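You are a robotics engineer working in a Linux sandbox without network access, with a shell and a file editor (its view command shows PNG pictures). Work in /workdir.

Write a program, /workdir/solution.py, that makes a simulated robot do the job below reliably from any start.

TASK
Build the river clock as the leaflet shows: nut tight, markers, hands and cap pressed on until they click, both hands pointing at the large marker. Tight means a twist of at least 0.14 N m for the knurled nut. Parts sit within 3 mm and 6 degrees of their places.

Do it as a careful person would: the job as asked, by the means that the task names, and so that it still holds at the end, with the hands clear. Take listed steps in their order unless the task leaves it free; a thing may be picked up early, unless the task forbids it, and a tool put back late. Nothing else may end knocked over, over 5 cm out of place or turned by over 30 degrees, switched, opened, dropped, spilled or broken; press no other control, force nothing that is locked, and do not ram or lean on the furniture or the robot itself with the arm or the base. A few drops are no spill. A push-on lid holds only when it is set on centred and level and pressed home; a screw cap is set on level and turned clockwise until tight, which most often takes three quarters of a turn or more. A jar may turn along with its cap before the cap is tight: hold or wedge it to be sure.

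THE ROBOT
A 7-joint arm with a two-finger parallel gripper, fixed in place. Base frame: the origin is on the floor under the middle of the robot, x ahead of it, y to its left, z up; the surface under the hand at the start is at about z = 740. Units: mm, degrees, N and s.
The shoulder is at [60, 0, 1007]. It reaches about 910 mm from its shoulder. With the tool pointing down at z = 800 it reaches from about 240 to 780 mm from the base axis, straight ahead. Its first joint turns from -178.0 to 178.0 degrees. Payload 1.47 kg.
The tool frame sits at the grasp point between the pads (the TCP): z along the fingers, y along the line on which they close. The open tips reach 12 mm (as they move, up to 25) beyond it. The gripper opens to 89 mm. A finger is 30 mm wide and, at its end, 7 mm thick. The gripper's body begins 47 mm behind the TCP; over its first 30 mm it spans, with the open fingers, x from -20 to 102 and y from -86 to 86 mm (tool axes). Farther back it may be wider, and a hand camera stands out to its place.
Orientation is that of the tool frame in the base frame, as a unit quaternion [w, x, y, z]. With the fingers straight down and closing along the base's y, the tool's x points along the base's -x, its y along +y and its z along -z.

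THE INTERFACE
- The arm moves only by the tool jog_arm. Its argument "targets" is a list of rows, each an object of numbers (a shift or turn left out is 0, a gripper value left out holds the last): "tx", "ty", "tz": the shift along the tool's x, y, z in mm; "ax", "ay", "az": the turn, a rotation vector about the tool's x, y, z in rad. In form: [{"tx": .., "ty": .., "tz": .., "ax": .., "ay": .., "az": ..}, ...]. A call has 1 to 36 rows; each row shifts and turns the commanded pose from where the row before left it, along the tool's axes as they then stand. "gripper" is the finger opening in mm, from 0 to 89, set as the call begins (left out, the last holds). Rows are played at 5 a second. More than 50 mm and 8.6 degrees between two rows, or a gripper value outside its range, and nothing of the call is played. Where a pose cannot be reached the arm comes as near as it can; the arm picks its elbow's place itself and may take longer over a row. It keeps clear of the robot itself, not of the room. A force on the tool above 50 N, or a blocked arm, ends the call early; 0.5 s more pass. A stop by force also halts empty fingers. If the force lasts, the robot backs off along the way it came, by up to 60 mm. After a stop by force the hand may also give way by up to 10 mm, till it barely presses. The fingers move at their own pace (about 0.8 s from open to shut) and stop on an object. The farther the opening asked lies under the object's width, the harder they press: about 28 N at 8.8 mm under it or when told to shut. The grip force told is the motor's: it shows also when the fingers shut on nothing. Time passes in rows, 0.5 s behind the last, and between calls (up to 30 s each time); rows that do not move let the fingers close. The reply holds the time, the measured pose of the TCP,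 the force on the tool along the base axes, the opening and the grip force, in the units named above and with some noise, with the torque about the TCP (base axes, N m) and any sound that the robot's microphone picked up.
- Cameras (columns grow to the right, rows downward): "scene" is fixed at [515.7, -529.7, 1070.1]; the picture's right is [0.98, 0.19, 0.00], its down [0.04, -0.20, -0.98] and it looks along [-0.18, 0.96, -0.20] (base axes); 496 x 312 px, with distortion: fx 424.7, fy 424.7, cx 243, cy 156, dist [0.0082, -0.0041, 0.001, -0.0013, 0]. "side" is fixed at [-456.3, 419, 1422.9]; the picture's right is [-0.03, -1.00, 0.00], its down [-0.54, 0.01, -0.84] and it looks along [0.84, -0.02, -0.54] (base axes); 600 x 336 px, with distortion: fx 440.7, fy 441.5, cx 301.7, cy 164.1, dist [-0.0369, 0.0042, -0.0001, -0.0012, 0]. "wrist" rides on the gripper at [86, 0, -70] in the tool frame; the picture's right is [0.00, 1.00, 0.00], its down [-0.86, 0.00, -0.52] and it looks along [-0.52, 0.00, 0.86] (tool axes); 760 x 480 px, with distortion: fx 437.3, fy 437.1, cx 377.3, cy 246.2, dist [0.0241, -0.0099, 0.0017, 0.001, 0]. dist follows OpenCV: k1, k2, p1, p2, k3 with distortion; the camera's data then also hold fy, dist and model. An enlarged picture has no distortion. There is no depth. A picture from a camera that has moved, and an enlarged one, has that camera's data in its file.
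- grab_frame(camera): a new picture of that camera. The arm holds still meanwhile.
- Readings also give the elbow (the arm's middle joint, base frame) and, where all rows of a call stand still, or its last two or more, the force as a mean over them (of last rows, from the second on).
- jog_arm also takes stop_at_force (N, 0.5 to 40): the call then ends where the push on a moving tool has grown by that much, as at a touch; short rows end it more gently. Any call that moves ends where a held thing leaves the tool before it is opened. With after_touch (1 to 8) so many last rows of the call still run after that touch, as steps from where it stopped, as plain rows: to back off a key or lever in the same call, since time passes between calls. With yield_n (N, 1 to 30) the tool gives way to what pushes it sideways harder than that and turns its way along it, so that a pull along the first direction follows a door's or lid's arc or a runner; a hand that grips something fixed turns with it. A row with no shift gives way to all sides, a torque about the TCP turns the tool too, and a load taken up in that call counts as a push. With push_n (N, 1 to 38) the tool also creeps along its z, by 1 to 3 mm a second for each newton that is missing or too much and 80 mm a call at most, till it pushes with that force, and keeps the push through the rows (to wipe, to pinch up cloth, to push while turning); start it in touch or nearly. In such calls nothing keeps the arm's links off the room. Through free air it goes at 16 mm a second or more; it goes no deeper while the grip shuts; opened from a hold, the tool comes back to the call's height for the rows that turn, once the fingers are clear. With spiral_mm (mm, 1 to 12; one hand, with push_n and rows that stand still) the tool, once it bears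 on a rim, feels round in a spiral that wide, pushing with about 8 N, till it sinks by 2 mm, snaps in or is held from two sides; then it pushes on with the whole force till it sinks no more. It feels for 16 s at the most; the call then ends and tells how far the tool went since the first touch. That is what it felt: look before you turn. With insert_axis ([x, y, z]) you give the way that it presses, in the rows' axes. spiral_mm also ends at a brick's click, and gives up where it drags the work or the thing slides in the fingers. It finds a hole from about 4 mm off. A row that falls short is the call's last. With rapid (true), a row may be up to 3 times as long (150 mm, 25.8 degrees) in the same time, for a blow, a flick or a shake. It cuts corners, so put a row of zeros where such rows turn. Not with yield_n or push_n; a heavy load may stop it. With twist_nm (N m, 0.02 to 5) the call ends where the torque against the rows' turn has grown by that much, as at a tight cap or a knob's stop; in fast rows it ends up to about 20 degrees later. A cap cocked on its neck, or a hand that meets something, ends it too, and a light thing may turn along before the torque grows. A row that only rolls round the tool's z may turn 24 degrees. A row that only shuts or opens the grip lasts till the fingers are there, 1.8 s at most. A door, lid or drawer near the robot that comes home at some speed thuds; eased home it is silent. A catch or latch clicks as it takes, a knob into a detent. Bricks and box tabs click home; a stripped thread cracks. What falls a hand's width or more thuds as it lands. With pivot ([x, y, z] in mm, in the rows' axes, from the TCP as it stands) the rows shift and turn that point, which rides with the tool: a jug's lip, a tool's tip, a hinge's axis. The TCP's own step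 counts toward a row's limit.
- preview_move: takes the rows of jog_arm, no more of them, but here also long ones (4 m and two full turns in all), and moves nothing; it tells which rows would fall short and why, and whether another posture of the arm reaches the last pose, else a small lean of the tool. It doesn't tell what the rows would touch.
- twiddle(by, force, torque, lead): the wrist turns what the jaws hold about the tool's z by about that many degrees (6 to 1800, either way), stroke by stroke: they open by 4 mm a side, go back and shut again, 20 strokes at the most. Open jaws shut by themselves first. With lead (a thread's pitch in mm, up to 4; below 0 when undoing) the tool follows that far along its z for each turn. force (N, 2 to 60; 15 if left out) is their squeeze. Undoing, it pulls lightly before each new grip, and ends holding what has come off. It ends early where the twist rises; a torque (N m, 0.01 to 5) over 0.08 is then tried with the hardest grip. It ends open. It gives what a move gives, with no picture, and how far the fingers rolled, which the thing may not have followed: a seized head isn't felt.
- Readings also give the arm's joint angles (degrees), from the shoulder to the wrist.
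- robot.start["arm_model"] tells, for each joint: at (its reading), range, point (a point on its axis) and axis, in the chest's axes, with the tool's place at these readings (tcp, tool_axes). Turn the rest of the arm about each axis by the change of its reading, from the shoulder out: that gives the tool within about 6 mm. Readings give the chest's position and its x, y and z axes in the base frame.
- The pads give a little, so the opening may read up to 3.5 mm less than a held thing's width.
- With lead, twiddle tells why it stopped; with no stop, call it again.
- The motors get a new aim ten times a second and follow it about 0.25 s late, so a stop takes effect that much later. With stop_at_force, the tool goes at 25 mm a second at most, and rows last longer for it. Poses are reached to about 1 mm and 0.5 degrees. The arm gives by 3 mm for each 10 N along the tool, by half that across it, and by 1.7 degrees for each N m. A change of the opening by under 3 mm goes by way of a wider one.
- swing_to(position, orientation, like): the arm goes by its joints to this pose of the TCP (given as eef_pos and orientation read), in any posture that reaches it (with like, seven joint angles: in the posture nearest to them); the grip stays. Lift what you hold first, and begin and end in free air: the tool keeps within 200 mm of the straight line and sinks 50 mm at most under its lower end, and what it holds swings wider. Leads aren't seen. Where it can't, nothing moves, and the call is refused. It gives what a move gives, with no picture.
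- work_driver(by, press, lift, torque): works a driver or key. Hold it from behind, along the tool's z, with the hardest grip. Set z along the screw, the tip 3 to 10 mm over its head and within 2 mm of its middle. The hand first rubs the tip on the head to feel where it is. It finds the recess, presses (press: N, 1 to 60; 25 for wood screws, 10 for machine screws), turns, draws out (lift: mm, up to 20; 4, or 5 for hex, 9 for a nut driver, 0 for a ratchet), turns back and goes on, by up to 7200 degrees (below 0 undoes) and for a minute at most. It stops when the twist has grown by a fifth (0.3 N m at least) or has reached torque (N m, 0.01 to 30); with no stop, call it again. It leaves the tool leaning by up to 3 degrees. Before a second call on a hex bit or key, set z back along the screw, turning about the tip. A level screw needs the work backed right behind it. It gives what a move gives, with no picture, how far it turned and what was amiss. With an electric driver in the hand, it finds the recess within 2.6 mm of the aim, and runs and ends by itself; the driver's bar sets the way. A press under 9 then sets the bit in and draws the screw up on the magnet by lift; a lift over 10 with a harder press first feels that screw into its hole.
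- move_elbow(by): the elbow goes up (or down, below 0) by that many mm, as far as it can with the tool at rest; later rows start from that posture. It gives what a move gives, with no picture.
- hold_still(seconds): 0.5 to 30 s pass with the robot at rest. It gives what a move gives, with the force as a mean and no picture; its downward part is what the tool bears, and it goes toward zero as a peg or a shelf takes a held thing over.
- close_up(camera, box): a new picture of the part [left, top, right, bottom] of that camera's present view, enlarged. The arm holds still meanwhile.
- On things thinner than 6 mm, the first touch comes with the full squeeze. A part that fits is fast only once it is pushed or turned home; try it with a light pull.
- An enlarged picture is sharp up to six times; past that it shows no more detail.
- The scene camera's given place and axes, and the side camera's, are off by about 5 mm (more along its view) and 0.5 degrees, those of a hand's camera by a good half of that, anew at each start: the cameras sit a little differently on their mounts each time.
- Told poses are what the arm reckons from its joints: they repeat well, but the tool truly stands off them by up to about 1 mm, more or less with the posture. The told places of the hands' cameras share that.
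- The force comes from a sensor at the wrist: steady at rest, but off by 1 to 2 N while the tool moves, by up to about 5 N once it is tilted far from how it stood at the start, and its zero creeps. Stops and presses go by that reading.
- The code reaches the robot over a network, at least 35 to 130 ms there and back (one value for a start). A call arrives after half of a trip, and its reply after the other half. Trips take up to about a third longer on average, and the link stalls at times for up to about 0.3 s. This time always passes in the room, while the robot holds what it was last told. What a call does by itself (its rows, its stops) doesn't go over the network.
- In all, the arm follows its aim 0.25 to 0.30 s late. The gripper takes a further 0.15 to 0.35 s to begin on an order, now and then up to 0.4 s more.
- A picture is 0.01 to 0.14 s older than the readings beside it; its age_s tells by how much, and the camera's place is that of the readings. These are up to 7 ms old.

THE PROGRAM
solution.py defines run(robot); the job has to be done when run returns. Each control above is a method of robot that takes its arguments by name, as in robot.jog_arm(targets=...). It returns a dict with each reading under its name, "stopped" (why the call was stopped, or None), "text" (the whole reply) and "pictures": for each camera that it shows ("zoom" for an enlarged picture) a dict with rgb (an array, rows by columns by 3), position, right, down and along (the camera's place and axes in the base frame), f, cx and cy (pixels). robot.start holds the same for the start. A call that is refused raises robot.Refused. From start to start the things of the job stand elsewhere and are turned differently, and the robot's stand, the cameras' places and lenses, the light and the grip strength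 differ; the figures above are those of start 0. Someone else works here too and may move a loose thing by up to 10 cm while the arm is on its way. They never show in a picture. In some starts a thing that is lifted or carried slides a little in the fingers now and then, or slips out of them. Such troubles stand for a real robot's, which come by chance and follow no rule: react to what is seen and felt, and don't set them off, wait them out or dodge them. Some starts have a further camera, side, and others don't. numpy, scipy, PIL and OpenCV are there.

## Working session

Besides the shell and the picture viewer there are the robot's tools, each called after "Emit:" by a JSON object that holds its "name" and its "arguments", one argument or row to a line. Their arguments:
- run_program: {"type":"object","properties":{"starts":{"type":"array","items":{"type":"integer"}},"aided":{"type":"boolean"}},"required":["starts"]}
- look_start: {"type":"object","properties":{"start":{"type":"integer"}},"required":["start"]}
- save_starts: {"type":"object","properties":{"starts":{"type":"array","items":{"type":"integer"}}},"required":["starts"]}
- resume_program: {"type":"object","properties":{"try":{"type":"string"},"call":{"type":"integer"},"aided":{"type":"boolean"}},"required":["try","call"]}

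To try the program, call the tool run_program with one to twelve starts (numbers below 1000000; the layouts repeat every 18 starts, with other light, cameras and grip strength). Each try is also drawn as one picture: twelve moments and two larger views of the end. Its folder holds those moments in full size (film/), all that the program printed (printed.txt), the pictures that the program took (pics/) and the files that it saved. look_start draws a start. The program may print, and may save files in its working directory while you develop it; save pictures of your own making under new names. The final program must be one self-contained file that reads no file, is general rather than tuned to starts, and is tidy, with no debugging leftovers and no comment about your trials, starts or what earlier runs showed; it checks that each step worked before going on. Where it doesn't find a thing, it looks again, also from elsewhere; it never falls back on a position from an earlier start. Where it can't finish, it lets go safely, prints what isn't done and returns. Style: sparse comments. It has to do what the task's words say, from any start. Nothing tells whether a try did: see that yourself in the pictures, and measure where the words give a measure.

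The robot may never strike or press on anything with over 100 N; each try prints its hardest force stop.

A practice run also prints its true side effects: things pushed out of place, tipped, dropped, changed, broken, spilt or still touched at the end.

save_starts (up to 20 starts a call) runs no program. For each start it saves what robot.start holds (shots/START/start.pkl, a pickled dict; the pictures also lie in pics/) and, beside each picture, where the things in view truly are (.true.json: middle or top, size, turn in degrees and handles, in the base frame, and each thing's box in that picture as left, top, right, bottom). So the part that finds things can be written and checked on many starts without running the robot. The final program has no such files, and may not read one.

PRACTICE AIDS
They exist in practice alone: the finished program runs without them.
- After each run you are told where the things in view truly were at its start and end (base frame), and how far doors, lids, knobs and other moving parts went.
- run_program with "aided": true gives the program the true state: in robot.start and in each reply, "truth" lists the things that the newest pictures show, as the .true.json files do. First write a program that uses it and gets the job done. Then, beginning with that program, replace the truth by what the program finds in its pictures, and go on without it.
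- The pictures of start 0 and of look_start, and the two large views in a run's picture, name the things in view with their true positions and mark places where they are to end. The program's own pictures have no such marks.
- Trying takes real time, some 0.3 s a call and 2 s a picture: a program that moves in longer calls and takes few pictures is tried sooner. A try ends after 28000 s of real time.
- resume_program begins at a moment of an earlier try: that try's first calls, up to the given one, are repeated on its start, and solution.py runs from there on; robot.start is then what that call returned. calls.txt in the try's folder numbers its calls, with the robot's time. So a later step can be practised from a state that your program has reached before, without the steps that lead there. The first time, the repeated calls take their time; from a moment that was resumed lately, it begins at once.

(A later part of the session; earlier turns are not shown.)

```bash
cd /workdir; cat src/f_bench.py
```

```text
Grasp = namedtuple('Grasp', 'pos yaw lean width opening squeeze', defaults=[0])


def find_dot(view, point):
    """Pixel of the white dot within a few mm of the point, or None."""
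    offsets = grid((0, 0), 5, .25, 0)
    radius = apart(offsets, 0)
    for attempt in range(3):
        pixels = view.project(point + offsets)
        if not view.inside(pixels).all():
            return None
        patch = view.sample(pixels, view.rgb).min(2)
        if attempt == 0:
            point = point + offsets[np.unravel_index(cv2.GaussianBlur(patch, (0, 0), 6).argmax(), patch.shape)]
            continue
        high, low = np.median(patch[radius < 1.3]), np.median(patch[(radius > 3.7) & (radius < 5)])
        if high < 1.2 * low + 2:
            return None
        weight = ramp((patch - low) / (high - low), .3, .7) * (radius < 4)
        point = point + (weight[..., None] * offsets).sum((0, 1)) / weight.sum()
    return view.project(point) if 14 < weight.sum() / 16 < 27 else None


class Bench:
    """What stands where, and how the arm gets about among it."""

    def __init__(self, robot):
        self.arm = Arm(robot)
        self.things = []
        self.held = None
        self.colour = None
        self.free = np.zeros((0, 3))
        self.surveys = 0
        self.blanks = []

    def one(self, kind):
        return next((t for t in self.things if t.kind == kind), None)

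    def hull(self, width):
        points = tool_points(width)
        if self.held is None:
            return points
        shape = SHAPES[self.held.kind]
        load = np.vstack([shell(*[(-shape.width / 2, shape.width / 2)] * 2, (0, shape.height), 10), *(lump[::3] for lump in shape.lumps)])
        if self.held.kind in HANDS:
            load = np.vstack([load, line((0, 0, 0), (55, 0, 0), 8)[:, :3]])
        return np.vstack([points, self.held.pos + load @ self.held.axes.T])

    def clearance(self, pos, axes, width, skip=()):
        distance, depth = gaps([t for t in self.things if t not in skip], pos + tool_points(width) @ axes.T)
        return np.where(depth > -1.5, distance, 99).min()

    def floor(self, points):
        supports = [t for t in self.things if t.kind in ('jig', 'block', 'face')]
        flat = np.reshape(points, (-1, 3))
        distance, depth = gaps(supports, flat)
        return np.where(distance < 0, depth + flat[:, 2:], TABLE).max(1).reshape(np.shape(points)[:-1])

    def go(self, pos, axes, width=None, margin=11., skip=None):
        """Travel as low as the things on the way allow, turning the way that the wrist can."""
        arm, (start, turn) = self.arm, self.arm.aim
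        (yaw, lean), (yaw_end, lean_end) = yaw_and_lean(turn), yaw_and_lean(axes)
        azimuth, azimuth_end = arm.kin.azimuth(start), arm.kin.azimuth(pos)
        spin = azimuth_end - azimuth + wrap(yaw_end - azimuth_end) - wrap(yaw - azimuth)
        rows = max(1, math.ceil(apart(pos, start) / (20 if self.held else 40)), math.ceil(math.hypot(spin, lean_end - lean) / 8.4))
        poses = [(start + (pos - start) * s, upright(yaw + spin * s, lean + (lean_end - lean) * s)) for s in np.linspace(0, 1, 3 * rows + 1)]
        hull, lows = self.hull(max(arm.width, width or 0)), []
        for p, r in poses:
            points = p + hull @ r.T
            distance, depth = gaps([t for t in self.things if t is not skip or apart(p, pos) > 12], points)
            lows.append(p[2] + max(np.where(distance < margin, depth, -999).max(), TABLE - points[:, 2].min()) + margin)
        lows = ndimage.maximum_filter1d(np.array(lows), 7)
        lows = np.minimum(np.maximum.accumulate(lows), np.maximum.accumulate(lows[::-1])[::-1])
        route = [(at_height(p, max(min(start[2], pos[2]) if self.held else p[2], low)), r) for (p, r), low in zip(poses, lows)][::3]
        route = route[:1] * (2 if route[0][0][2] > start[2] + 2 else 0) + route[1:]
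        if route[-1][0][2] > pos[2] + 2:
            route.append(route[-1])
        options = {} if width is None else {'gripper': float(width)}
        if not arm.jog(route + [(pos, axes)], step=25 if self.held else 45, rest=1, **options):
            raise Trouble(f'the arm stopped on its way: {arm.reply["stopped"] or "out of reach"}')
        arm.true_up()

    def swing_is_clear(self, joints, pos, axes, width):
        goal = self.arm.kin.posture(pos, axes)
        if goal is None:
            return False
        for s in np.linspace(0, 1, 25):
            p, r, _, _ = self.arm.kin.forward(joints + (goal - joints) * s)
            points = p + self.hull(width) @ r.T
            if points[:, 2].min() < TABLE + 90 or any(touches(t, points, 35) for t in self.things):
                return False
        return True

    def change_posture(self, pos, axes, width=None):
        """Swing to a pose with the wrist set another way, high up and away from the leaflet."""
        arm, jig = self.arm, self.one('jig')
        start, turn = arm.aim
        for height, back in ((930, 0), (960, 50), (1000, 100), (1060, 60), (1100, 130), (1150, 0)):
            before, after = (at_height(p - back * jig.axes[:, 1], max(p[2], height)) for p in (start, pos))
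            joints = arm.kin.solve(before, turn, arm.joints)
            if joints is not None and self.swing_is_clear(joints, after, axes, arm.width) and arm.kin.margin([(after, axes), (pos, axes)]) > 5:
                options = {} if width is None else {'gripper': float(width)}
                if arm.move(before, **options) and arm.swing(after, axes) and arm.move(pos, axes, rest=1):
                    arm.true_up()
                    return True
        return False

    def go_to_look(self, pos, axes, width):
        """Near its shoulder the arm may drift into a mirrored posture, in which its readings are off; that is undone."""
        self.go(pos, axes, width)
        if abs(self.arm.joints[2]) > 70:
            self.change_posture(pos, axes)

    def viewpoint(self, target, yaw, lean, distance):
        """Pose that has the target in the middle of the picture, or as nearly as the arm reaches."""
        axes, (place, turn) = upright(yaw, lean), self.arm.lens_place
        pos = target - axes @ (place + distance * turn[:, 2])
        for _ in range(20):
            if self.arm.kin.reaches(pos, axes):
                break
            pos = pos - 15 * heading(self.arm.kin.azimuth(pos))
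        return pos, axes

    def overhead(self, target, yaw):
        return self.viewpoint(at_height(target, TABLE), yaw, 31, 500)

    def find_jig(self):
        arm = self.arm
        azimuth = arm.kin.azimuth(arm.pos)
        arm.move(at_height(arm.pos, 1130), gripper=89.)
        for turn in (15, 45, 75, -15, -45, 105, -75, 135, -105):
            centre = arm.kin.shoulder + 500 * heading(azimuth + turn)
            if abs(azimuth + turn) < 140 and arm.swing(*self.overhead(centre, azimuth + turn)):
                view = arm.look()
                score, pos, yaw = Survey([view]).find(PATTERNS['jig'], at_height(centre, 756), 400, 6.)
                if score > .7:
                    self.colour = bench_colour(view)
                    self.things.append(Thing('jig', at_height(pos, TABLE + 12), rot_z(yaw)))
                    return
        raise Trouble('the jig is not in sight')

    def survey(self):
        """Look over the whole bench, each time from other places."""
        jig, views = self.one('jig'), []
        x, y = ((0, 0), (70, -70), (-70, 70))[self.surveys % 3]
        self.surveys += 1
        for along in (370, 120, -140):
            self.go_to_look(*self.overhead(jig.spot(along + x, y), jig.yaw + 90), 89)
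            views.append(self.arm.look())
        self.map_fixtures(Survey(views))
        if not self.arm.mount.any() and self.one('face'):
            self.calibrate()
            for view in views:
                view.correct(self.arm.mount)
            self.map_fixtures(Survey(views), ('jig', 'leaflet', 'block', 'movement'))
        self.map_parts(Survey(views))

    def map_fixtures(self, survey, kinds=('jig', 'leaflet', 'face', 'block', 'movement')):
        # kind: height of what is seen, height of the foot, grid step, least score
        searches = {'jig': (16, 12, 6, .7), 'leaflet': (0, 0, 6, .72), 'face': (38, 24, 6, .55), 'block': (17, 0, 6, .4), 'movement': (18, 0, 5, .6)}
        for kind in kinds:
            known, (seen, foot, step, least) = self.one(kind), searches[kind]
            if known and known.fitted:
                continue
            centre = at_height(self.one('jig').spot(0 if kind == 'jig' else 70, 0), TABLE + seen)
            score, pos, yaw = survey.find(PATTERNS[kind], centre, {'jig': 30, 'leaflet': 330}.get(kind, 520), step)
            if known and kind == 'face':
                yaw = known.yaw + wrap(yaw - known.yaw, 180)
            if score > least:
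                self.things = [t for t in self.things if t is not known] + [Thing(kind, at_height(pos, TABLE + foot), rot_z(yaw))]
            elif known and kind == 'movement':
                self.things.remove(known)

    def map_parts(self, survey):
        before = [t for t in self.things if t.kind in SHAPES and t.kind != 'movement' and not t.fitted]
        self.things = [t for t in self.things if t not in before]
        jig = self.one('jig')
        points = grid(jig.spot(70, 0), 520, 2., TABLE)
        points[..., 2] = self.floor(points) + 8
        bare = ndimage.maximum_filter(points[..., 2], 9) < TABLE + 9
        allowed = np.all([apart(points, jig.spot(*spot)) > 9 for a, b in CORNERS for spot in ((88 * a, 2.5 + 85.5 * b), (50 * a, 50 * b))], 0)

        def metal(t):
            return np.maximum(shiny(t), pale(t) * bare)

        def exclude(thing, margin):
            allowed[gaps([thing], points.reshape(-1, 3))[0].min(1).reshape(allowed.shape) < margin] = False

        def add(kind, place, yaw=0.):
            self.things.append(Thing(kind, at_height(place, self.floor(place)), rot_z(yaw)))
            exclude(self.things[-1], 5)

        for thing in self.things:
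            if thing.kind == 'leaflet':
                x, y, _ = np.moveaxis((points - thing.pos) @ thing.axes, 2, 0)
                allowed &= (y < -8) | (np.abs(x) > 222 + y / 4)
            elif thing.kind in ('face', 'movement', 'rest') and not thing.fitted:
                exclude(thing, 9)
            elif thing.kind == 'movement':
                allowed &= apart(points, thing.pos) > 20
            elif thing.kind in SHAPES:
                exclude(thing, 4)
        for blank in self.blanks:
            allowed &= apart(points, blank) > 8
        nut = Pattern(20, 1, [(metal, band(6.5, 10.5), 1), (metal, band(0, 3), -.5), (metal, band(15, 19), -1)])
        stud = Pattern(20, 1, [(metal, band(0, 5.5), 1), (metal, band(11, 15), -1), (wooden, band(13, 19), .3)])
        raised = points[..., 2] - 8 - TABLE
        for kind, pattern, where, least in (('washer', PATTERNS['washer'], True, .7), ('washer', PATTERNS['washer'], raised == 17, .25),
                                            ('washer', PATTERNS['washer'], True, .45), ('nut', nut, True, .42)):
            for _, place in [] if self.one(kind) else survey.peaks(pattern, points, allowed & where, least, 20, 1):
                add(kind, place)
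        hubs = survey.peaks(PATTERNS['hub'], points, allowed & (np.abs(raised - 14) > 6), .25, 14, 7)
        matches = [(*survey.find(PATTERNS[kind], hub - 4 * UP, 2, 2.), kind) for _, hub in hubs for kind in HANDS if not self.one(kind)]
        for score, place, yaw, kind in sorted(matches, key=lambda m: -m[0]):
            if score > .45 and not self.one(kind) and all(apart(place, t.pos) > 10 for t in self.things if t.kind in HANDS):
                add(kind, place, yaw)
        washer = self.one('washer')
        if washer and not washer.fitted and washer.pos[2] == TABLE + 17:
            washer.pos = survey.near(PATTERNS['washer'], at_height(washer.pos, TABLE + 28), 6, 1., [0])[1] - 2 * UP
        wanted = 5 - sum(t.kind in STUDS for t in self.things)
        for rank, (score, place) in enumerate(survey.peaks(stud, points, allowed, .45, 13, wanted + 2)):
            same = [t for t in before if t.kind in STUDS and apart(t.middle, place) < 5]
            if rank < wanted or score > .75:
                self.things += same[:1] or [Thing('stud', at_height(place, self.floor(place)))]
        coarse = points[::4, ::4]
        self.free = coarse[ndimage.uniform_filter(survey.shares([bench], coarse)[0], 11) > .9] - 8 * UP

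    def sight_dots(self, view, face):
        """The face's dots that the picture shows, as places on the face and pixels."""
        _, top, yaw = Survey([view], self.colour).near(PATTERNS['dots'], face.spot(0, 0, 14), 14, 1., face.yaw + np.arange(-12, 12.1, 1.5))
        pixels = [find_dot(view, top + dot @ rot_z(yaw).T) for dot in DOTS]
        seen = [k for k, p in enumerate(pixels) if p is not None]
        if len(seen) < 4:
            return []
        face.pos, face.axes = top - 14 * UP, rot_z(yaw)
        return [(view, DOTS[seen], np.array([pixels[k] for k in seen]))]

    def fit_dots(self, face, sights, free_mount=False):
        """Fit the face's pose, and the camera's mount if it is free, to sighted dots; False if they don't agree."""
        top, scale = face.spot(0, 0, 14), free_mount * np.array([8, 8, 8, .8, .8, .8])

        def misfit(x):
            for view, _, _ in sights:
                view.correct(self.arm.mount + scale * x[4:])
            return np.concatenate([(view.project(top + x[:3] + dots @ rot_z(face.yaw + x[3]).T) - pixels).ravel()
                                   for view, dots, pixels in sights] + [x[2:3] * (1 if free_mount else .3), x[4:]])

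        fit = least_squares(misfit, np.zeros(10), loss='soft_l1', f_scale=.3)
        if not sights or np.percentile(np.abs(fit.fun[:-7]), 80) > .7:
            return False
        face.pos, face.axes = face.pos + fit.x[:3], rot_z(face.yaw + fit.x[3])
        self.arm.mount = self.arm.mount + scale * fit.x[4:]
        return True

    def calibrate(self):
        """Find how the hand camera sits from views of the face's dots, and which side of the face is the flat."""
        face, sights = self.one('face'), []
        azimuth = self.arm.kin.azimuth(face.pos)
        for turn, aside in ((125, 0), (0, -75), (0, 75), (-125, 0), (-60, 0), (60, 0)):
            target = face.spot(0, 0, 14) + aside * heading(azimuth - 90) - abs(aside) / 3 * heading(azimuth)
            self.go_to_look(*self.viewpoint(target, azimuth + turn, 0, 230), 89)
            sights += self.sight_dots(self.arm.look(), face)
            if len(sights) >= 4 and self.fit_dots(face, sights, free_mount=True):
                survey = Survey([s[0] for s in sights], self.colour)
                scores = [survey.near(PATTERNS['twelve'], face.spot(0, 0, 14), 1, 1., [face.yaw + turn])[0] for turn in (0, 180)]
                face.axes = rot_z(face.yaw + 180 * np.argmax(scores))
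                return
        raise Trouble('the dots on the face cannot be made out')

    def plan_grasp(self, thing, yaws=None, tips=None, leans=(0, 12, 22, 32, 42), offsets=(0, -7, 7), corner=-12.5, whole=None):
        """The reachable grasp with the most room round the fingers, upright where that is possible."""
        shape, kin = SHAPES[thing.kind], self.arm.kin
        azimuth, current = kin.azimuth(thing.pos), yaw_and_lean(self.arm.aim[1])[0]
        yaws = azimuth + np.arange(-135, 136, 7.5) if yaws is None else [y for y in yaws if abs(wrap(y - azimuth)) < 150]
        low, tips = thing.middle[2] - (shape.width if thing.lies else shape.height) / 2, shape.tips if tips is None else tips
        for lean in leans:
            options = []
            for yaw, offset in product(yaws, offsets if lean == 0 or thing.kind in ('movement', 'bush') else [corner]):
                axes = upright(yaw, lean)
                width = shape.height if thing.lies and abs(axes[:, 1] @ thing.axes[:, 2]) > .7 else shape.width
                height = max(tips, min(tips, 2) + (15 + offset) * math.sin(math.radians(lean))) + .7
                pos = at_height(thing.middle, low + height) - axes @ [offset, 0, tip_reach(width)]
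                for gap in (13, 7):
                    room = self.clearance(pos, axes, width + gap, [thing, whole])
                    cost = abs(wrap(yaw - azimuth)) / 120 + abs(wrap(yaw - current)) / 240 + abs(offset) / 4 + (gap < 10)
                    if room > -1:
                        options.append((min(room, 4.5) - cost, Grasp(pos, yaw, lean, width, width + gap)))
                    if room > 4.5:
                        break
            for _, grasp in sorted(options, key=lambda o: -o[0])[:12]:
                axes = upright(grasp.yaw, lean)
                if kin.reaches(grasp.pos, axes) and kin.reaches(grasp.pos + 55 * UP, axes):
                    return grasp
        return None

    def has_in_view(self, pos, axes, target):
        place, turn = self.arm.lens_place
        right, down, along = ((target - pos) @ axes - place) @ turn
        return abs(right) < .5 * along and -.3 * along < down < .1 * along

    def close_ups(self, target, yaw, lean, distance, half, width):
        """Enlarged pictures of the target from two sides, the last with the camera toward yaw if there is room."""
        current, azimuth = yaw_and_lean(self.arm.aim[1])[0], self.arm.kin.azimuth(target)
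        side = math.copysign(1, wrap(current - azimuth) - wrap(yaw - azimuth))
        poses = []
        for turn in np.array([0, 70, -70, 40, -40, 100, -100]) * side:
            leans = [0, lean / 2, lean] if poses else [lean]
            options = ((tilt, self.viewpoint(target, yaw + turn, tilt, distance + more)) for tilt in leans for more in (0, 40, 90))
            if len(poses) < 2 and abs(wrap(yaw - azimuth) + turn) < 155:
                poses += islice((pose for tilt, pose in options
                                 if self.clearance(*pose, width) > 8 and (tilt == lean or self.has_in_view(*pose, target))), 1)
        if not poses:
            raise Trouble('there is no room for a close look')
        views = []
        for pose in poses[::-1]:
            self.go_to_look(*pose, width)
            views.append(self.arm.close_up(target, half))
        return views
```

```bash
cd /workdir; cat src/g_face.py src/h_hand.py
```

```text
class Pinch:
    """A hold on the face's rim from the side; angle is round the face, and the fingers point a little past its middle."""

    def __init__(self, angle, side):
        self.angle, self.side, self.out = angle, side, heading(angle)
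        aside = 12 * side * heading(angle - 90)
        self.edge = aside + self.out * min(84., (74 + aside[1]) / max(-self.out[1], .1))
        self.hold = self.pose(np.zeros(3), np.eye(3))

    def pose(self, pos, axes, dip=0., width=14., back=0., gap=0.):
        """Tool pose with the lower pad under the rim of a face at that pose."""
        tool = axes @ sideways(self.angle + 180, dip, self.side)
        up = tool[:, 1] * self.side
        return pos + axes @ (self.edge + back * self.out) + up * (width / 2 - gap) + tool[:, 2] * (21 - tip_reach(width)), tool

    def carrying(self, pos, axes):
        return pos + axes @ self.hold[0], axes @ self.hold[1]

    def tipped(self, face, tilt, slide):
        """The face's pose when this side is raised: it pivots on the far edge of its rest and slides away."""
        edge = self.edge @ rot_z(REST_TURN)
        normal, reach = (heading(0), 48) if abs(edge[0]) / 48 > abs(edge[1]) / 60 else (heading(90), 60)
        away = face.axes @ rot_z(REST_TURN) @ normal * -np.sign(normal @ edge)
        pivot, turn = face.pos + UP + reach * away, rot(np.cross(UP, away), tilt)
        return pivot + turn @ (-reach * away - face.axes @ self.out * slide), turn @ face.axes

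    def picking(self, face):
        """Poses to come down, slide under the rim, lift it, close in, and raise the face."""
        def lifted(tilt, dip, width, **more):
            return self.pose(*self.tipped(face, tilt, tilt), dip - tilt, width, **more)

        before, tool = lifted(0, 32, 36, back=40, gap=2)
        last = lifted(12, 14.5, 22)
        return ([(before + 130 * UP, tool), (before + 25 * UP, tool)], [(before, tool), lifted(0, 32, 36, gap=2)],
                [lifted(tilt, 32 - 2 * tilt, 36) for tilt in (0, 2, 4, 6, 8)], [last],
                [(last[0] + 20 * UP, last[1]), self.pose(at_height(face.pos, 845), face.axes, back=-12)])

    def placing(self, shaft, axes):
        """Poses to thread the face on, tilted so that the knuckles stay high, and to slip out from under it."""
        over, *thread = [self.carrying(shaft + height * UP, axes @ rot(np.cross(self.out, UP), tilt))
                         for height, tilt in ((76, 0), (60, 6), (50, 9), (42.5, 9))]
        yaw = bearing(over[1][:, 2])
        return [over], thread, [(thread[-1][0] + rise * UP - back * heading(yaw), sideways(yaw, dip, self.side))
                                for rise, dip, back in ((1, 14, 15), (-2, 17, 25), (3, 17, 40), (95, 17, 46))]


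def rim_gradients(views, angles, slopes):
    """Changes of tone along and across the rim, on a fan of rays in the plane of the pinch; later views take over."""
    rays = np.stack(np.broadcast_arrays(np.sin(angles)[:, None], slopes, np.cos(angles)[:, None]), -1) @ views[0].tool[1].T
    gradients = np.zeros((2, *rays.shape), np.float32)
    for view in views:
        pixels = view.project(view.pos + 100 * rays)
        seen = view.inside(pixels, 4)
        gradients[:, seen] = np.array(np.gradient(view.sample(pixels, view.tone), axis=(0, 1)))[:, seen]
    return gradients


def sight_rim(views, pos, axes):
    """The pose of a pinched face near the given one, from how thick its rim looks and from the marks on it."""
    tool, angles, slopes = views[0].tool[1], np.arange(-1.04, -.02, .0008), np.arange(-.12, .12, .0005)
    along, across = rim_gradients(views, angles, slopes)

    def strength(gradient, size):
        return np.linalg.norm(ndimage.uniform_filter1d(gradient, size, axis=0), axis=-1) ** .5

    left, marks, right = (strength(along[:, np.abs(slopes - s) < .015].mean(1), 3) for s in (-.1, 0, .1))
    x, z, turn = (a.ravel() for a in np.meshgrid(np.arange(-9, 7, .4), np.arange(-6, 15, .4), np.arange(-10, 10.1, .4)))
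    # Places in the plane are complex numbers: the tool's z and x, from the camera.
    plane = tool[:, 2] + 1j * tool[:, 0]
    centre, flat = (pos - views[0].pos) @ plane + z + 1j * x, -axes[:, 1] @ plane * np.exp(1j * np.radians(turn))
    score = -.1 * (turn / 10) ** 2
    bands, halves = np.flatnonzero((angles > -.56) & (angles < -.1))[::25], np.arange(.035, .08, .0001)
    lines = np.arange(-.04, .04, .00025)[:, None, None] + halves[:, None] * np.array([-1, -.893, .893, 1])
    for angle, edges in zip(angles[bands], strength(across, 15)[bands]):
        c, n = centre * np.exp(-1j * angle), flat * np.exp(-1j * angle)
        to_flat = (n.real < -.2) * ((c * n.conj()).real + 73.2) / np.minimum(n.real, -.2)
        depth = np.maximum(c.real - np.sqrt(np.maximum(84.2 ** 2 - c.imag ** 2, 0)), to_flat)
        score += np.interp(7.05 / depth, halves, np.interp(lines, slopes, edges).mean(2).max(0)) * 20 / len(bands)
    for mark in (3.8, 28.6, 180.7, 211.7, 240.5, 299.5):
        out = flat * np.exp(1j * math.radians(mark - 270) * (axes[:, 2] @ tool[:, 1]))
        score += np.interp(np.angle(centre + 85 * out), angles, marks, 0, 0) * ((centre * out.conj()).real < -100)
    for side in (-1, 1):
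        out = np.exp(1j * (np.angle(centre) + side * np.arccos(-85 / np.abs(centre))))
        cut = np.abs(np.angle(out / flat)) < math.radians(29.5)
        corner = np.max([side * np.angle(centre + 85 * flat * np.exp(1j * math.radians(a))) for a in (-29.5, 29.5)], 0)
        score += 2 * np.interp(np.where(cut, side * corner, np.angle(centre + 85 * out)), angles, np.minimum(marks - np.minimum(left, right), .2), 0, 0)
    best = score.argmax()
    return pos + tool @ [x[best], 0, z[best]], rot(tool[:, 1], turn[best]) @ axes


class Handler(Bench):
    """Takes parts, carries them and sets them down."""

    def __init__(self, robot):
        super().__init__(robot)
        self.keep_out = np.zeros((0, 3))
        self.grasp = None
        self.seat = None

    def choose_grasp(self, thing):
        """A grasp, and whether it serves the part's next step or only moves it to a better place."""
        kind, plan, along = thing.kind, partial(self.plan_grasp, thing), bearing(thing.axes[:, 2])
        if kind == 'movement' and thing.lies:
            plan = partial(self.plan_grasp, Thing('bush', thing.spot(0, 0, 33), thing.axes))
        elif kind == 'movement' and thing.leans:
            plan = partial(self.plan_grasp, Thing('bush', thing.spot(0, 0, 25), thing.axes), whole=thing)
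        if thing.lies and kind != 'washer':
            grasp = plan([along], .5, (0,), [{'movement': 0, 'nut': -13.5, 'cap': -13.5}.get(kind, -15)])
            turns = [0, 180] * (kind not in HANDS) + [90, 270] * (kind != 'movement')
            return (grasp, True) if grasp else (plan(along + np.array(turns), .5), False)
        if thing.leans or thing.lies:
            yaws = thing.yaw + np.array([0, 180]) if kind in HANDS else along + np.array([0, 180, 15, -15, 165, 195])
            lowest = 3 if kind == 'movement' else SHAPES[kind].tips
            return next(filter(None, (plan(yaws, lowest + more) for more in (0, 2, 4))), None), False
        if not thing.standing:
            grasp = plan([thing.yaw] if kind in HANDS else None, 2, (0,), [-11])
            return (grasp, True) if grasp else (plan(thing.yaw + np.arange(-45, 316, 15) if kind in HANDS else None, 2), False)
        if kind == 'washer':
            if thing.pos[2] < self.floor(thing.pos) + 5:
                grasp = plan(tips=-.7, leans=(45,), corner=-15)
                return grasp and grasp._replace(width=24, squeeze=18), True
            across = self.one('block').yaw + 90
            return plan([across, across + 180]) or plan(across + np.array([-15, 15, 165, 195])) or plan(), True
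        yaws = thing.yaw + np.arange(0, 360, 90) if kind == 'movement' else None
        offsets = (0,) if kind in ('movement', 'nut') + HANDS else (0, -7, 7)
        grasp = plan([thing.yaw] if kind in HANDS else yaws, leans=(0,), offsets=offsets)
        return (grasp, True) if grasp else (plan(yaws, 3 if kind in HANDS else None), False)

    def by_shaft(self, thing):
        movement = self.one('movement')
        return bool(movement and movement.fitted and apart(thing.middle, movement.pos) < 25)

    def locate(self, thing, views):
        """Refine the part's kind and pose from close pictures; False if it isn't there."""
        floors, kinds = [float(self.floor(thing.middle))], STUDS if thing.kind in STUDS + ('stud',) else [thing.kind]
        if thing.kind == 'washer' and floors[0] == TABLE + 17:
            floors.append(TABLE + 26)
        elif kinds == STUDS and floors[0] > TABLE + 16:
            floors.append(floors[0] - 7)
        reach = 24 if self.by_shaft(thing) or thing.kind in HANDS + ('movement',) else 12
        rises = np.arange(0, 37, 4) if self.by_shaft(thing) else np.arange(0, 13, 3)
        others = [lump for t in self.things if t.fitted and t.kind in SHAPES for lump in t.lumps[:3]]
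        found = identify(views, kinds, thing.middle, floors, reach, rises, others)
        if found:
            thing.kind, thing.pos, thing.axes = found.kind, found.pos, found.axes
        return found is not None

    def look_closely(self, thing):
        grasp, _ = self.choose_grasp(thing)
        yaw, lean = (grasp.yaw, min(grasp.lean, 32)) if grasp else (self.arm.kin.azimuth(thing.pos), 12)
        ahead, height, distance, half = {'movement': (0, 25, 200, 58), 'hour hand': (12, 4, 170, 40),
                                         'minute hand': (18, 4, 170, 48)}.get(thing.kind, (0, 0, 165, 25))
        target = thing.spot(ahead, 0, height) if height else thing.middle
        half += 18 * self.by_shaft(thing)
        return self.locate(thing, self.close_ups(target, yaw, lean, distance, half, max(SHAPES[thing.kind].width + 13, 40)))

    def inspect(self, thing):
        """Look at a part from close by; one that isn't there is struck off, and the bench searched anew."""
        if self.look_closely(thing):
            return True
        self.things.remove(thing)
        self.blanks.append(thing.middle)
        if thing.kind != 'stud' or sum(t.kind in STUDS + ('stud',) for t in self.things) < 5:
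            self.survey()
        return False

    def take(self, thing, grasp):
        arm, axes = self.arm, upright(grasp.yaw, grasp.lean)
        self.go(at_height(grasp.pos, max(grasp.pos[2], thing.top + tip_reach(grasp.opening)) + 5), axes, width=grasp.opening, skip=thing)
        if abs(arm.width - grasp.opening) > 2:
            arm.grip(grasp.opening)
        low = (grasp.pos + tool_points(grasp.opening) @ axes.T)[:, 2].min() - self.floor(thing.middle)
        if low < 0 or (grasp.lean and low < 5):
            arm.feel([(grasp.pos - (low + 4) * UP, axes)], 2.5, step=2)
            if not grasp.squeeze:
                arm.rise(1., rest=1)
        else:
            arm.feel([(grasp.pos, axes)], 3.5, step=5, rest=1)
        if arm.pos[2] - grasp.pos[2] > 4.5:
            raise Trouble(f'the fingers met something beside the {thing.kind}')
        if abs(arm.grip(grasp.squeeze) - grasp.width) > 3:
            raise Trouble(f'the fingers missed the {thing.kind}')
        pos, turn = (thing.pos - arm.pos) @ arm.axes, arm.axes.T @ thing.axes
        if thing.kind == 'movement' and thing.standing:
            turn = axes.T @ rot_z(grasp.yaw)
        self.things.remove(thing)
        self.held, self.grasp = Thing(thing.kind, pos, turn), grasp
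        self.held.pos[1] -= self.held.middle[1]
        self.seat = self.sight_hold()
        arm.rise(14, step=10)

    def holding(self):
        return self.held is not None and self.arm.width > self.grasp.width - 3

    def sight_hold(self):
        """How far the held part seems to be under its place in the fingers, and how far turned."""
        arm, held, shape = self.arm, self.held, SHAPES[self.held.kind]
        pos, axes = arm.pos + arm.axes @ held.pos, arm.axes @ held.axes
        half = {'movement': 50, 'hour hand': 36, 'minute hand': 46}.get(held.kind, 20)
        view = arm.close_up(pos + axes @ [12 * (held.kind in HANDS), 0, shape.height / 2], half)
        fit = max((fit_edges([view], shape.edges, pos - drop * UP, axes, [.15, .4, 1.2, 0, 0, 3 * (held.kind in HANDS)], (1.3, .7, .4), arm.axes)
                   for drop in (-2.5, 0, 2.5, 5, 7.5)), key=lambda f: f.share - .01 * abs(pos[2] - f.pos[2]))
        return np.array([pos[2] - fit.pos[2], wrap(bearing(fit.axes[:, 0]) - bearing(axes[:, 0]))])

    def has_slid(self):
        now = self.sight_hold()
        return min(now[0], now[0] - self.seat[0]) > 3 or min(abs(now[1]), abs(now[1] - self.seat[1])) > 3

    def tool_for(self, spot, yaw, lean=None):
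        """Tool pose, its camera toward yaw, at which the held part rests on the spot."""
        axes = upright(yaw, self.grasp.lean if lean is None else lean)
        return resting(self.held.kind, axes @ self.held.axes, spot, spot[2]).middle - axes @ self.held.middle, axes

    def twist(self):
        """Which way the held part points, against the tool's yaw."""
        part = Thing(self.held.kind, np.zeros(3), upright(0, self.grasp.lean) @ self.held.axes)
        return bearing(part.axes[:, 2]) if part.lies else part.yaw * (part.kind in HANDS)

    def best_yaw(self, foot, yaws):
        azimuth, fitted = self.arm.kin.azimuth(foot), [t for t in self.things if t.fitted]
        for yaw in yaws:
            pos, axes = self.tool_for(foot, yaw)
            if abs(wrap(yaw - azimuth)) < 140 and self.clearance(pos, axes, self.grasp.width + 10, fitted) > 15 and self.arm.kin.reaches(pos, axes):
                return yaw
        raise Trouble(f'no way to bring the {self.held.kind} to its place')

    def lower(self, foot, yaw, above, slack):
        """Bring the held part down to its place from that height, feeling for the way in; gives how high it ends."""
        arm, (pos, axes) = self.arm, self.tool_for(foot, yaw)
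        self.go(pos + (above + 8) * UP, axes)
        if self.holding() and self.has_slid():
            raise Trouble(f'the {self.held.kind} slid in the fingers')
        arm.move(pos + (above + 5) * UP, axes, rest=1)
        arm.true_up()
        arm.feel([(pos - 3 * UP, axes)], 3.)
        for _ in range(3):
            if self.holding() and arm.pos[2] - pos[2] > slack and not arm.snapped():
                arm.jog([], rest=4, push_n=9., spiral_mm=3., insert_axis=[float(v) for v in -arm.axes[2]])
                arm.aim = arm.pos, arm.aim[1]
        if not self.holding():
            raise Trouble(f'the {self.held.kind} slipped out of the fingers')
        return arm.pos[2] - pos[2]

    def let_go(self, spot):
        """Take the load off, open and rise; gives the part as it is taken to stand."""
        arm, held = self.arm, self.held
        if arm.push > 2:
            arm.move(at_height(arm.aim[0], arm.pos[2] + .3), rest=2)
        thing = Thing(held.kind, spot, rot_z(bearing(arm.axes @ held.axes[:, 0])))
        self.held = None
        self.things.append(thing)
        arm.grip(self.grasp.width + 10)
        arm.rise(25, step=12)
        return thing

    def set_down(self, spot, yaw, lean=None):
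        pos, axes = self.tool_for(spot, yaw, lean)
        self.go(pos + 16 * UP, axes)
        self.arm.feel([(pos - 2.5 * UP, axes)], 2.5, step=3)
        self.let_go(spot)

    def free_spots(self):
        """Bare places on the bench within easy reach, best first."""
        spots, jig = self.free, self.one('jig')
        reach = apart(spots, self.arm.kin.shoulder)
        room = gaps(self.things, spots)[0].min(1) - 25 * (self.held.kind in HANDS + ('movement',))
        for point in self.keep_out:
            room = np.minimum(room, apart(spots, point))
        cost = apart(spots, self.arm.pos) / 4 + apart(spots, jig.spot(170, -40)) / 4 + np.maximum(np.abs(reach - 470), 110) - 9 * np.minimum(room, 50)
        return spots[np.argsort(cost)[:200:5]]

    def set_aside(self):
        arm, turn = self.arm, self.twist() / 2
        for spot in self.free_spots():
            yaw = arm.kin.azimuth(spot) - turn
            pos, axes = self.tool_for(spot, yaw)
            if self.clearance(pos, axes, self.grasp.width + 14) > 12 and arm.kin.reaches(pos, axes):
                return self.set_down(spot, yaw)
        raise Trouble('no room on the bench')

    def tip_over(self, spots, leans):
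        """Set the held part down with the gripper leaning far over, which turns the part by as much."""
        arm, hull = self.arm, tool_points(self.grasp.width + 10)
        for lean, spot, turn in product(leans, spots, (60, -60, 80, -80, 45, -45, 100, -100)):
            yaw = arm.kin.azimuth(spot) + turn
            pos, axes = self.tool_for(spot, yaw, lean)
            path = [self.tool_for(spot + 45 * UP, yaw, angle) for angle in np.linspace(0, lean, 12)]
            if (self.clearance(pos, axes, self.grasp.width + 10) > 6 and (pos + hull @ axes.T)[:, 2].min() > TABLE + 1.5
                    and all(self.clearance(*pose, self.grasp.width + 10) > 10 for pose in path) and arm.kin.margin(path + [(pos, axes)]) > 8):
                self.go(*path[0])
                if not arm.jog(path[1:], turn=6):
                    raise Trouble('the arm was stopped while it leaned over')
                self.set_down(spot, yaw, lean)
                arm.jog(path[::-1])
                return
        raise Trouble(f'no room to turn the {self.held.kind} over')

    def stand_up(self, thing):
        """Turn the held part toward upright; one that must turn far is set on the face, where the gripper can hang over the edge."""
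        tilt, face = math.degrees(math.acos(np.clip(thing.axes[2, 2], -1, 1))), self.one('face')
        if 'marker' in thing.kind and thing.lies or thing.kind in HANDS and not thing.lies:
            self.tip_over([face.spot(47 * a, -47 * b, 14) for a, b in CORNERS], min(tilt, 86) - np.array([0, 5]))
        else:
            self.tip_over(self.free_spots()[:12], [min(tilt, 63)])

    def likeliest(self, kind):
        """The loose thing to try first for such a part; any that lies on the clock comes before the others."""
        things = [t for t in self.things if not t.fitted and (t.kind == kind or t.kind == 'stud' and kind in STUDS)]
        return min(things, key=lambda t: (self.floor(t.middle) < TABLE + 40, t.kind != kind, apart(t.pos, self.arm.pos)), default=None)

    def search_by_shaft(self, kind):
        """Look where a survey can't tell a dropped part from those that are fitted."""
        if self.one('face').fitted:
            thing = Thing(kind, self.one('movement').spot(0, 0, 32), rot_z(self.one('jig').yaw + 90))
            if self.look_closely(thing):
                self.things = [t for t in self.things if t.kind != thing.kind or t.kind in STUDS] + [thing]

    def fetch(self, kind):
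        """Find such a part and take it, first moving it or standing it up if it can't be fitted as it is."""
        first_survey, searched = self.surveys, False
        for _ in range(20):
            if self.surveys > first_survey + 4:
                break
            if not searched and (self.likeliest(kind) is None or self.surveys > first_survey + 1):
                searched = True
                self.search_by_shaft(kind)
            thing = self.likeliest(kind)
            if thing is None:
                self.things, self.blanks = [t for t in self.things if t.fitted or t.kind not in STUDS], []
                self.survey()
                continue
            if not self.inspect(thing) or thing.kind != kind:
                continue
            grasp, direct = self.choose_grasp(thing)
            if grasp is None:
                self.make_room(thing)
                continue
            self.take(thing, grasp)
            if not direct:
                self.set_aside()
            elif not thing.standing:
                self.stand_up(thing)
            else:
                return
        raise Trouble(f'no {kind} could be found and taken')

    def move_away(self, thing):
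        if self.inspect(thing):
            grasp, _ = self.choose_grasp(thing)
            if grasp is None:
                raise Trouble(f'the {thing.kind} is in the way')
            self.take(thing, grasp)
            self.set_aside()

    def make_room(self, thing):
        near = [t for t in self.things if t.kind in SHAPES and t is not thing and not t.fitted and gaps([t], thing.middle[None])[0].min() < 45]
        if not near:
            raise Trouble(f'the {thing.kind} cannot be taken where it is')
        self.move_away(min(near, key=lambda t: apart(t.middle, thing.middle)))

    def clear(self, in_the_way):
        for _ in range(8):
            things = [t for t in self.things if t.kind in SHAPES and not t.fitted and in_the_way(t)]
            if not things:
                return
            self.move_away(things[0])
        raise Trouble('parts stay in the way')

    def turn_upright(self):
        arm, jig = self.arm, self.one('jig')
        yaw, lean = yaw_and_lean(arm.axes)
        if abs(arm.axes[2, 1]) > .5:
            if not self.change_posture(*self.viewpoint(jig.spot(0, 0, 32), jig.yaw + 90, 0, 260), 80):
                raise Trouble('the wrist cannot be turned back')
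        elif lean > 45:
            arm.move(arm.pos + 30 * UP, upright(yaw))

    def get_free(self):
        """Put down what the fingers still hold and rise."""
        arm = self.arm
        arm.aim = arm.pos, arm.axes
        if not self.holding():
            if self.held and arm.grip(0) > 1.5:
                arm.feel([(arm.pos - 60 * UP, arm.axes)], 2.5)
            self.held = None
            arm.grip(arm.width + 10)
        arm.rise(40, step=10)
        self.turn_upright()
        if self.held:
            self.set_aside()
```

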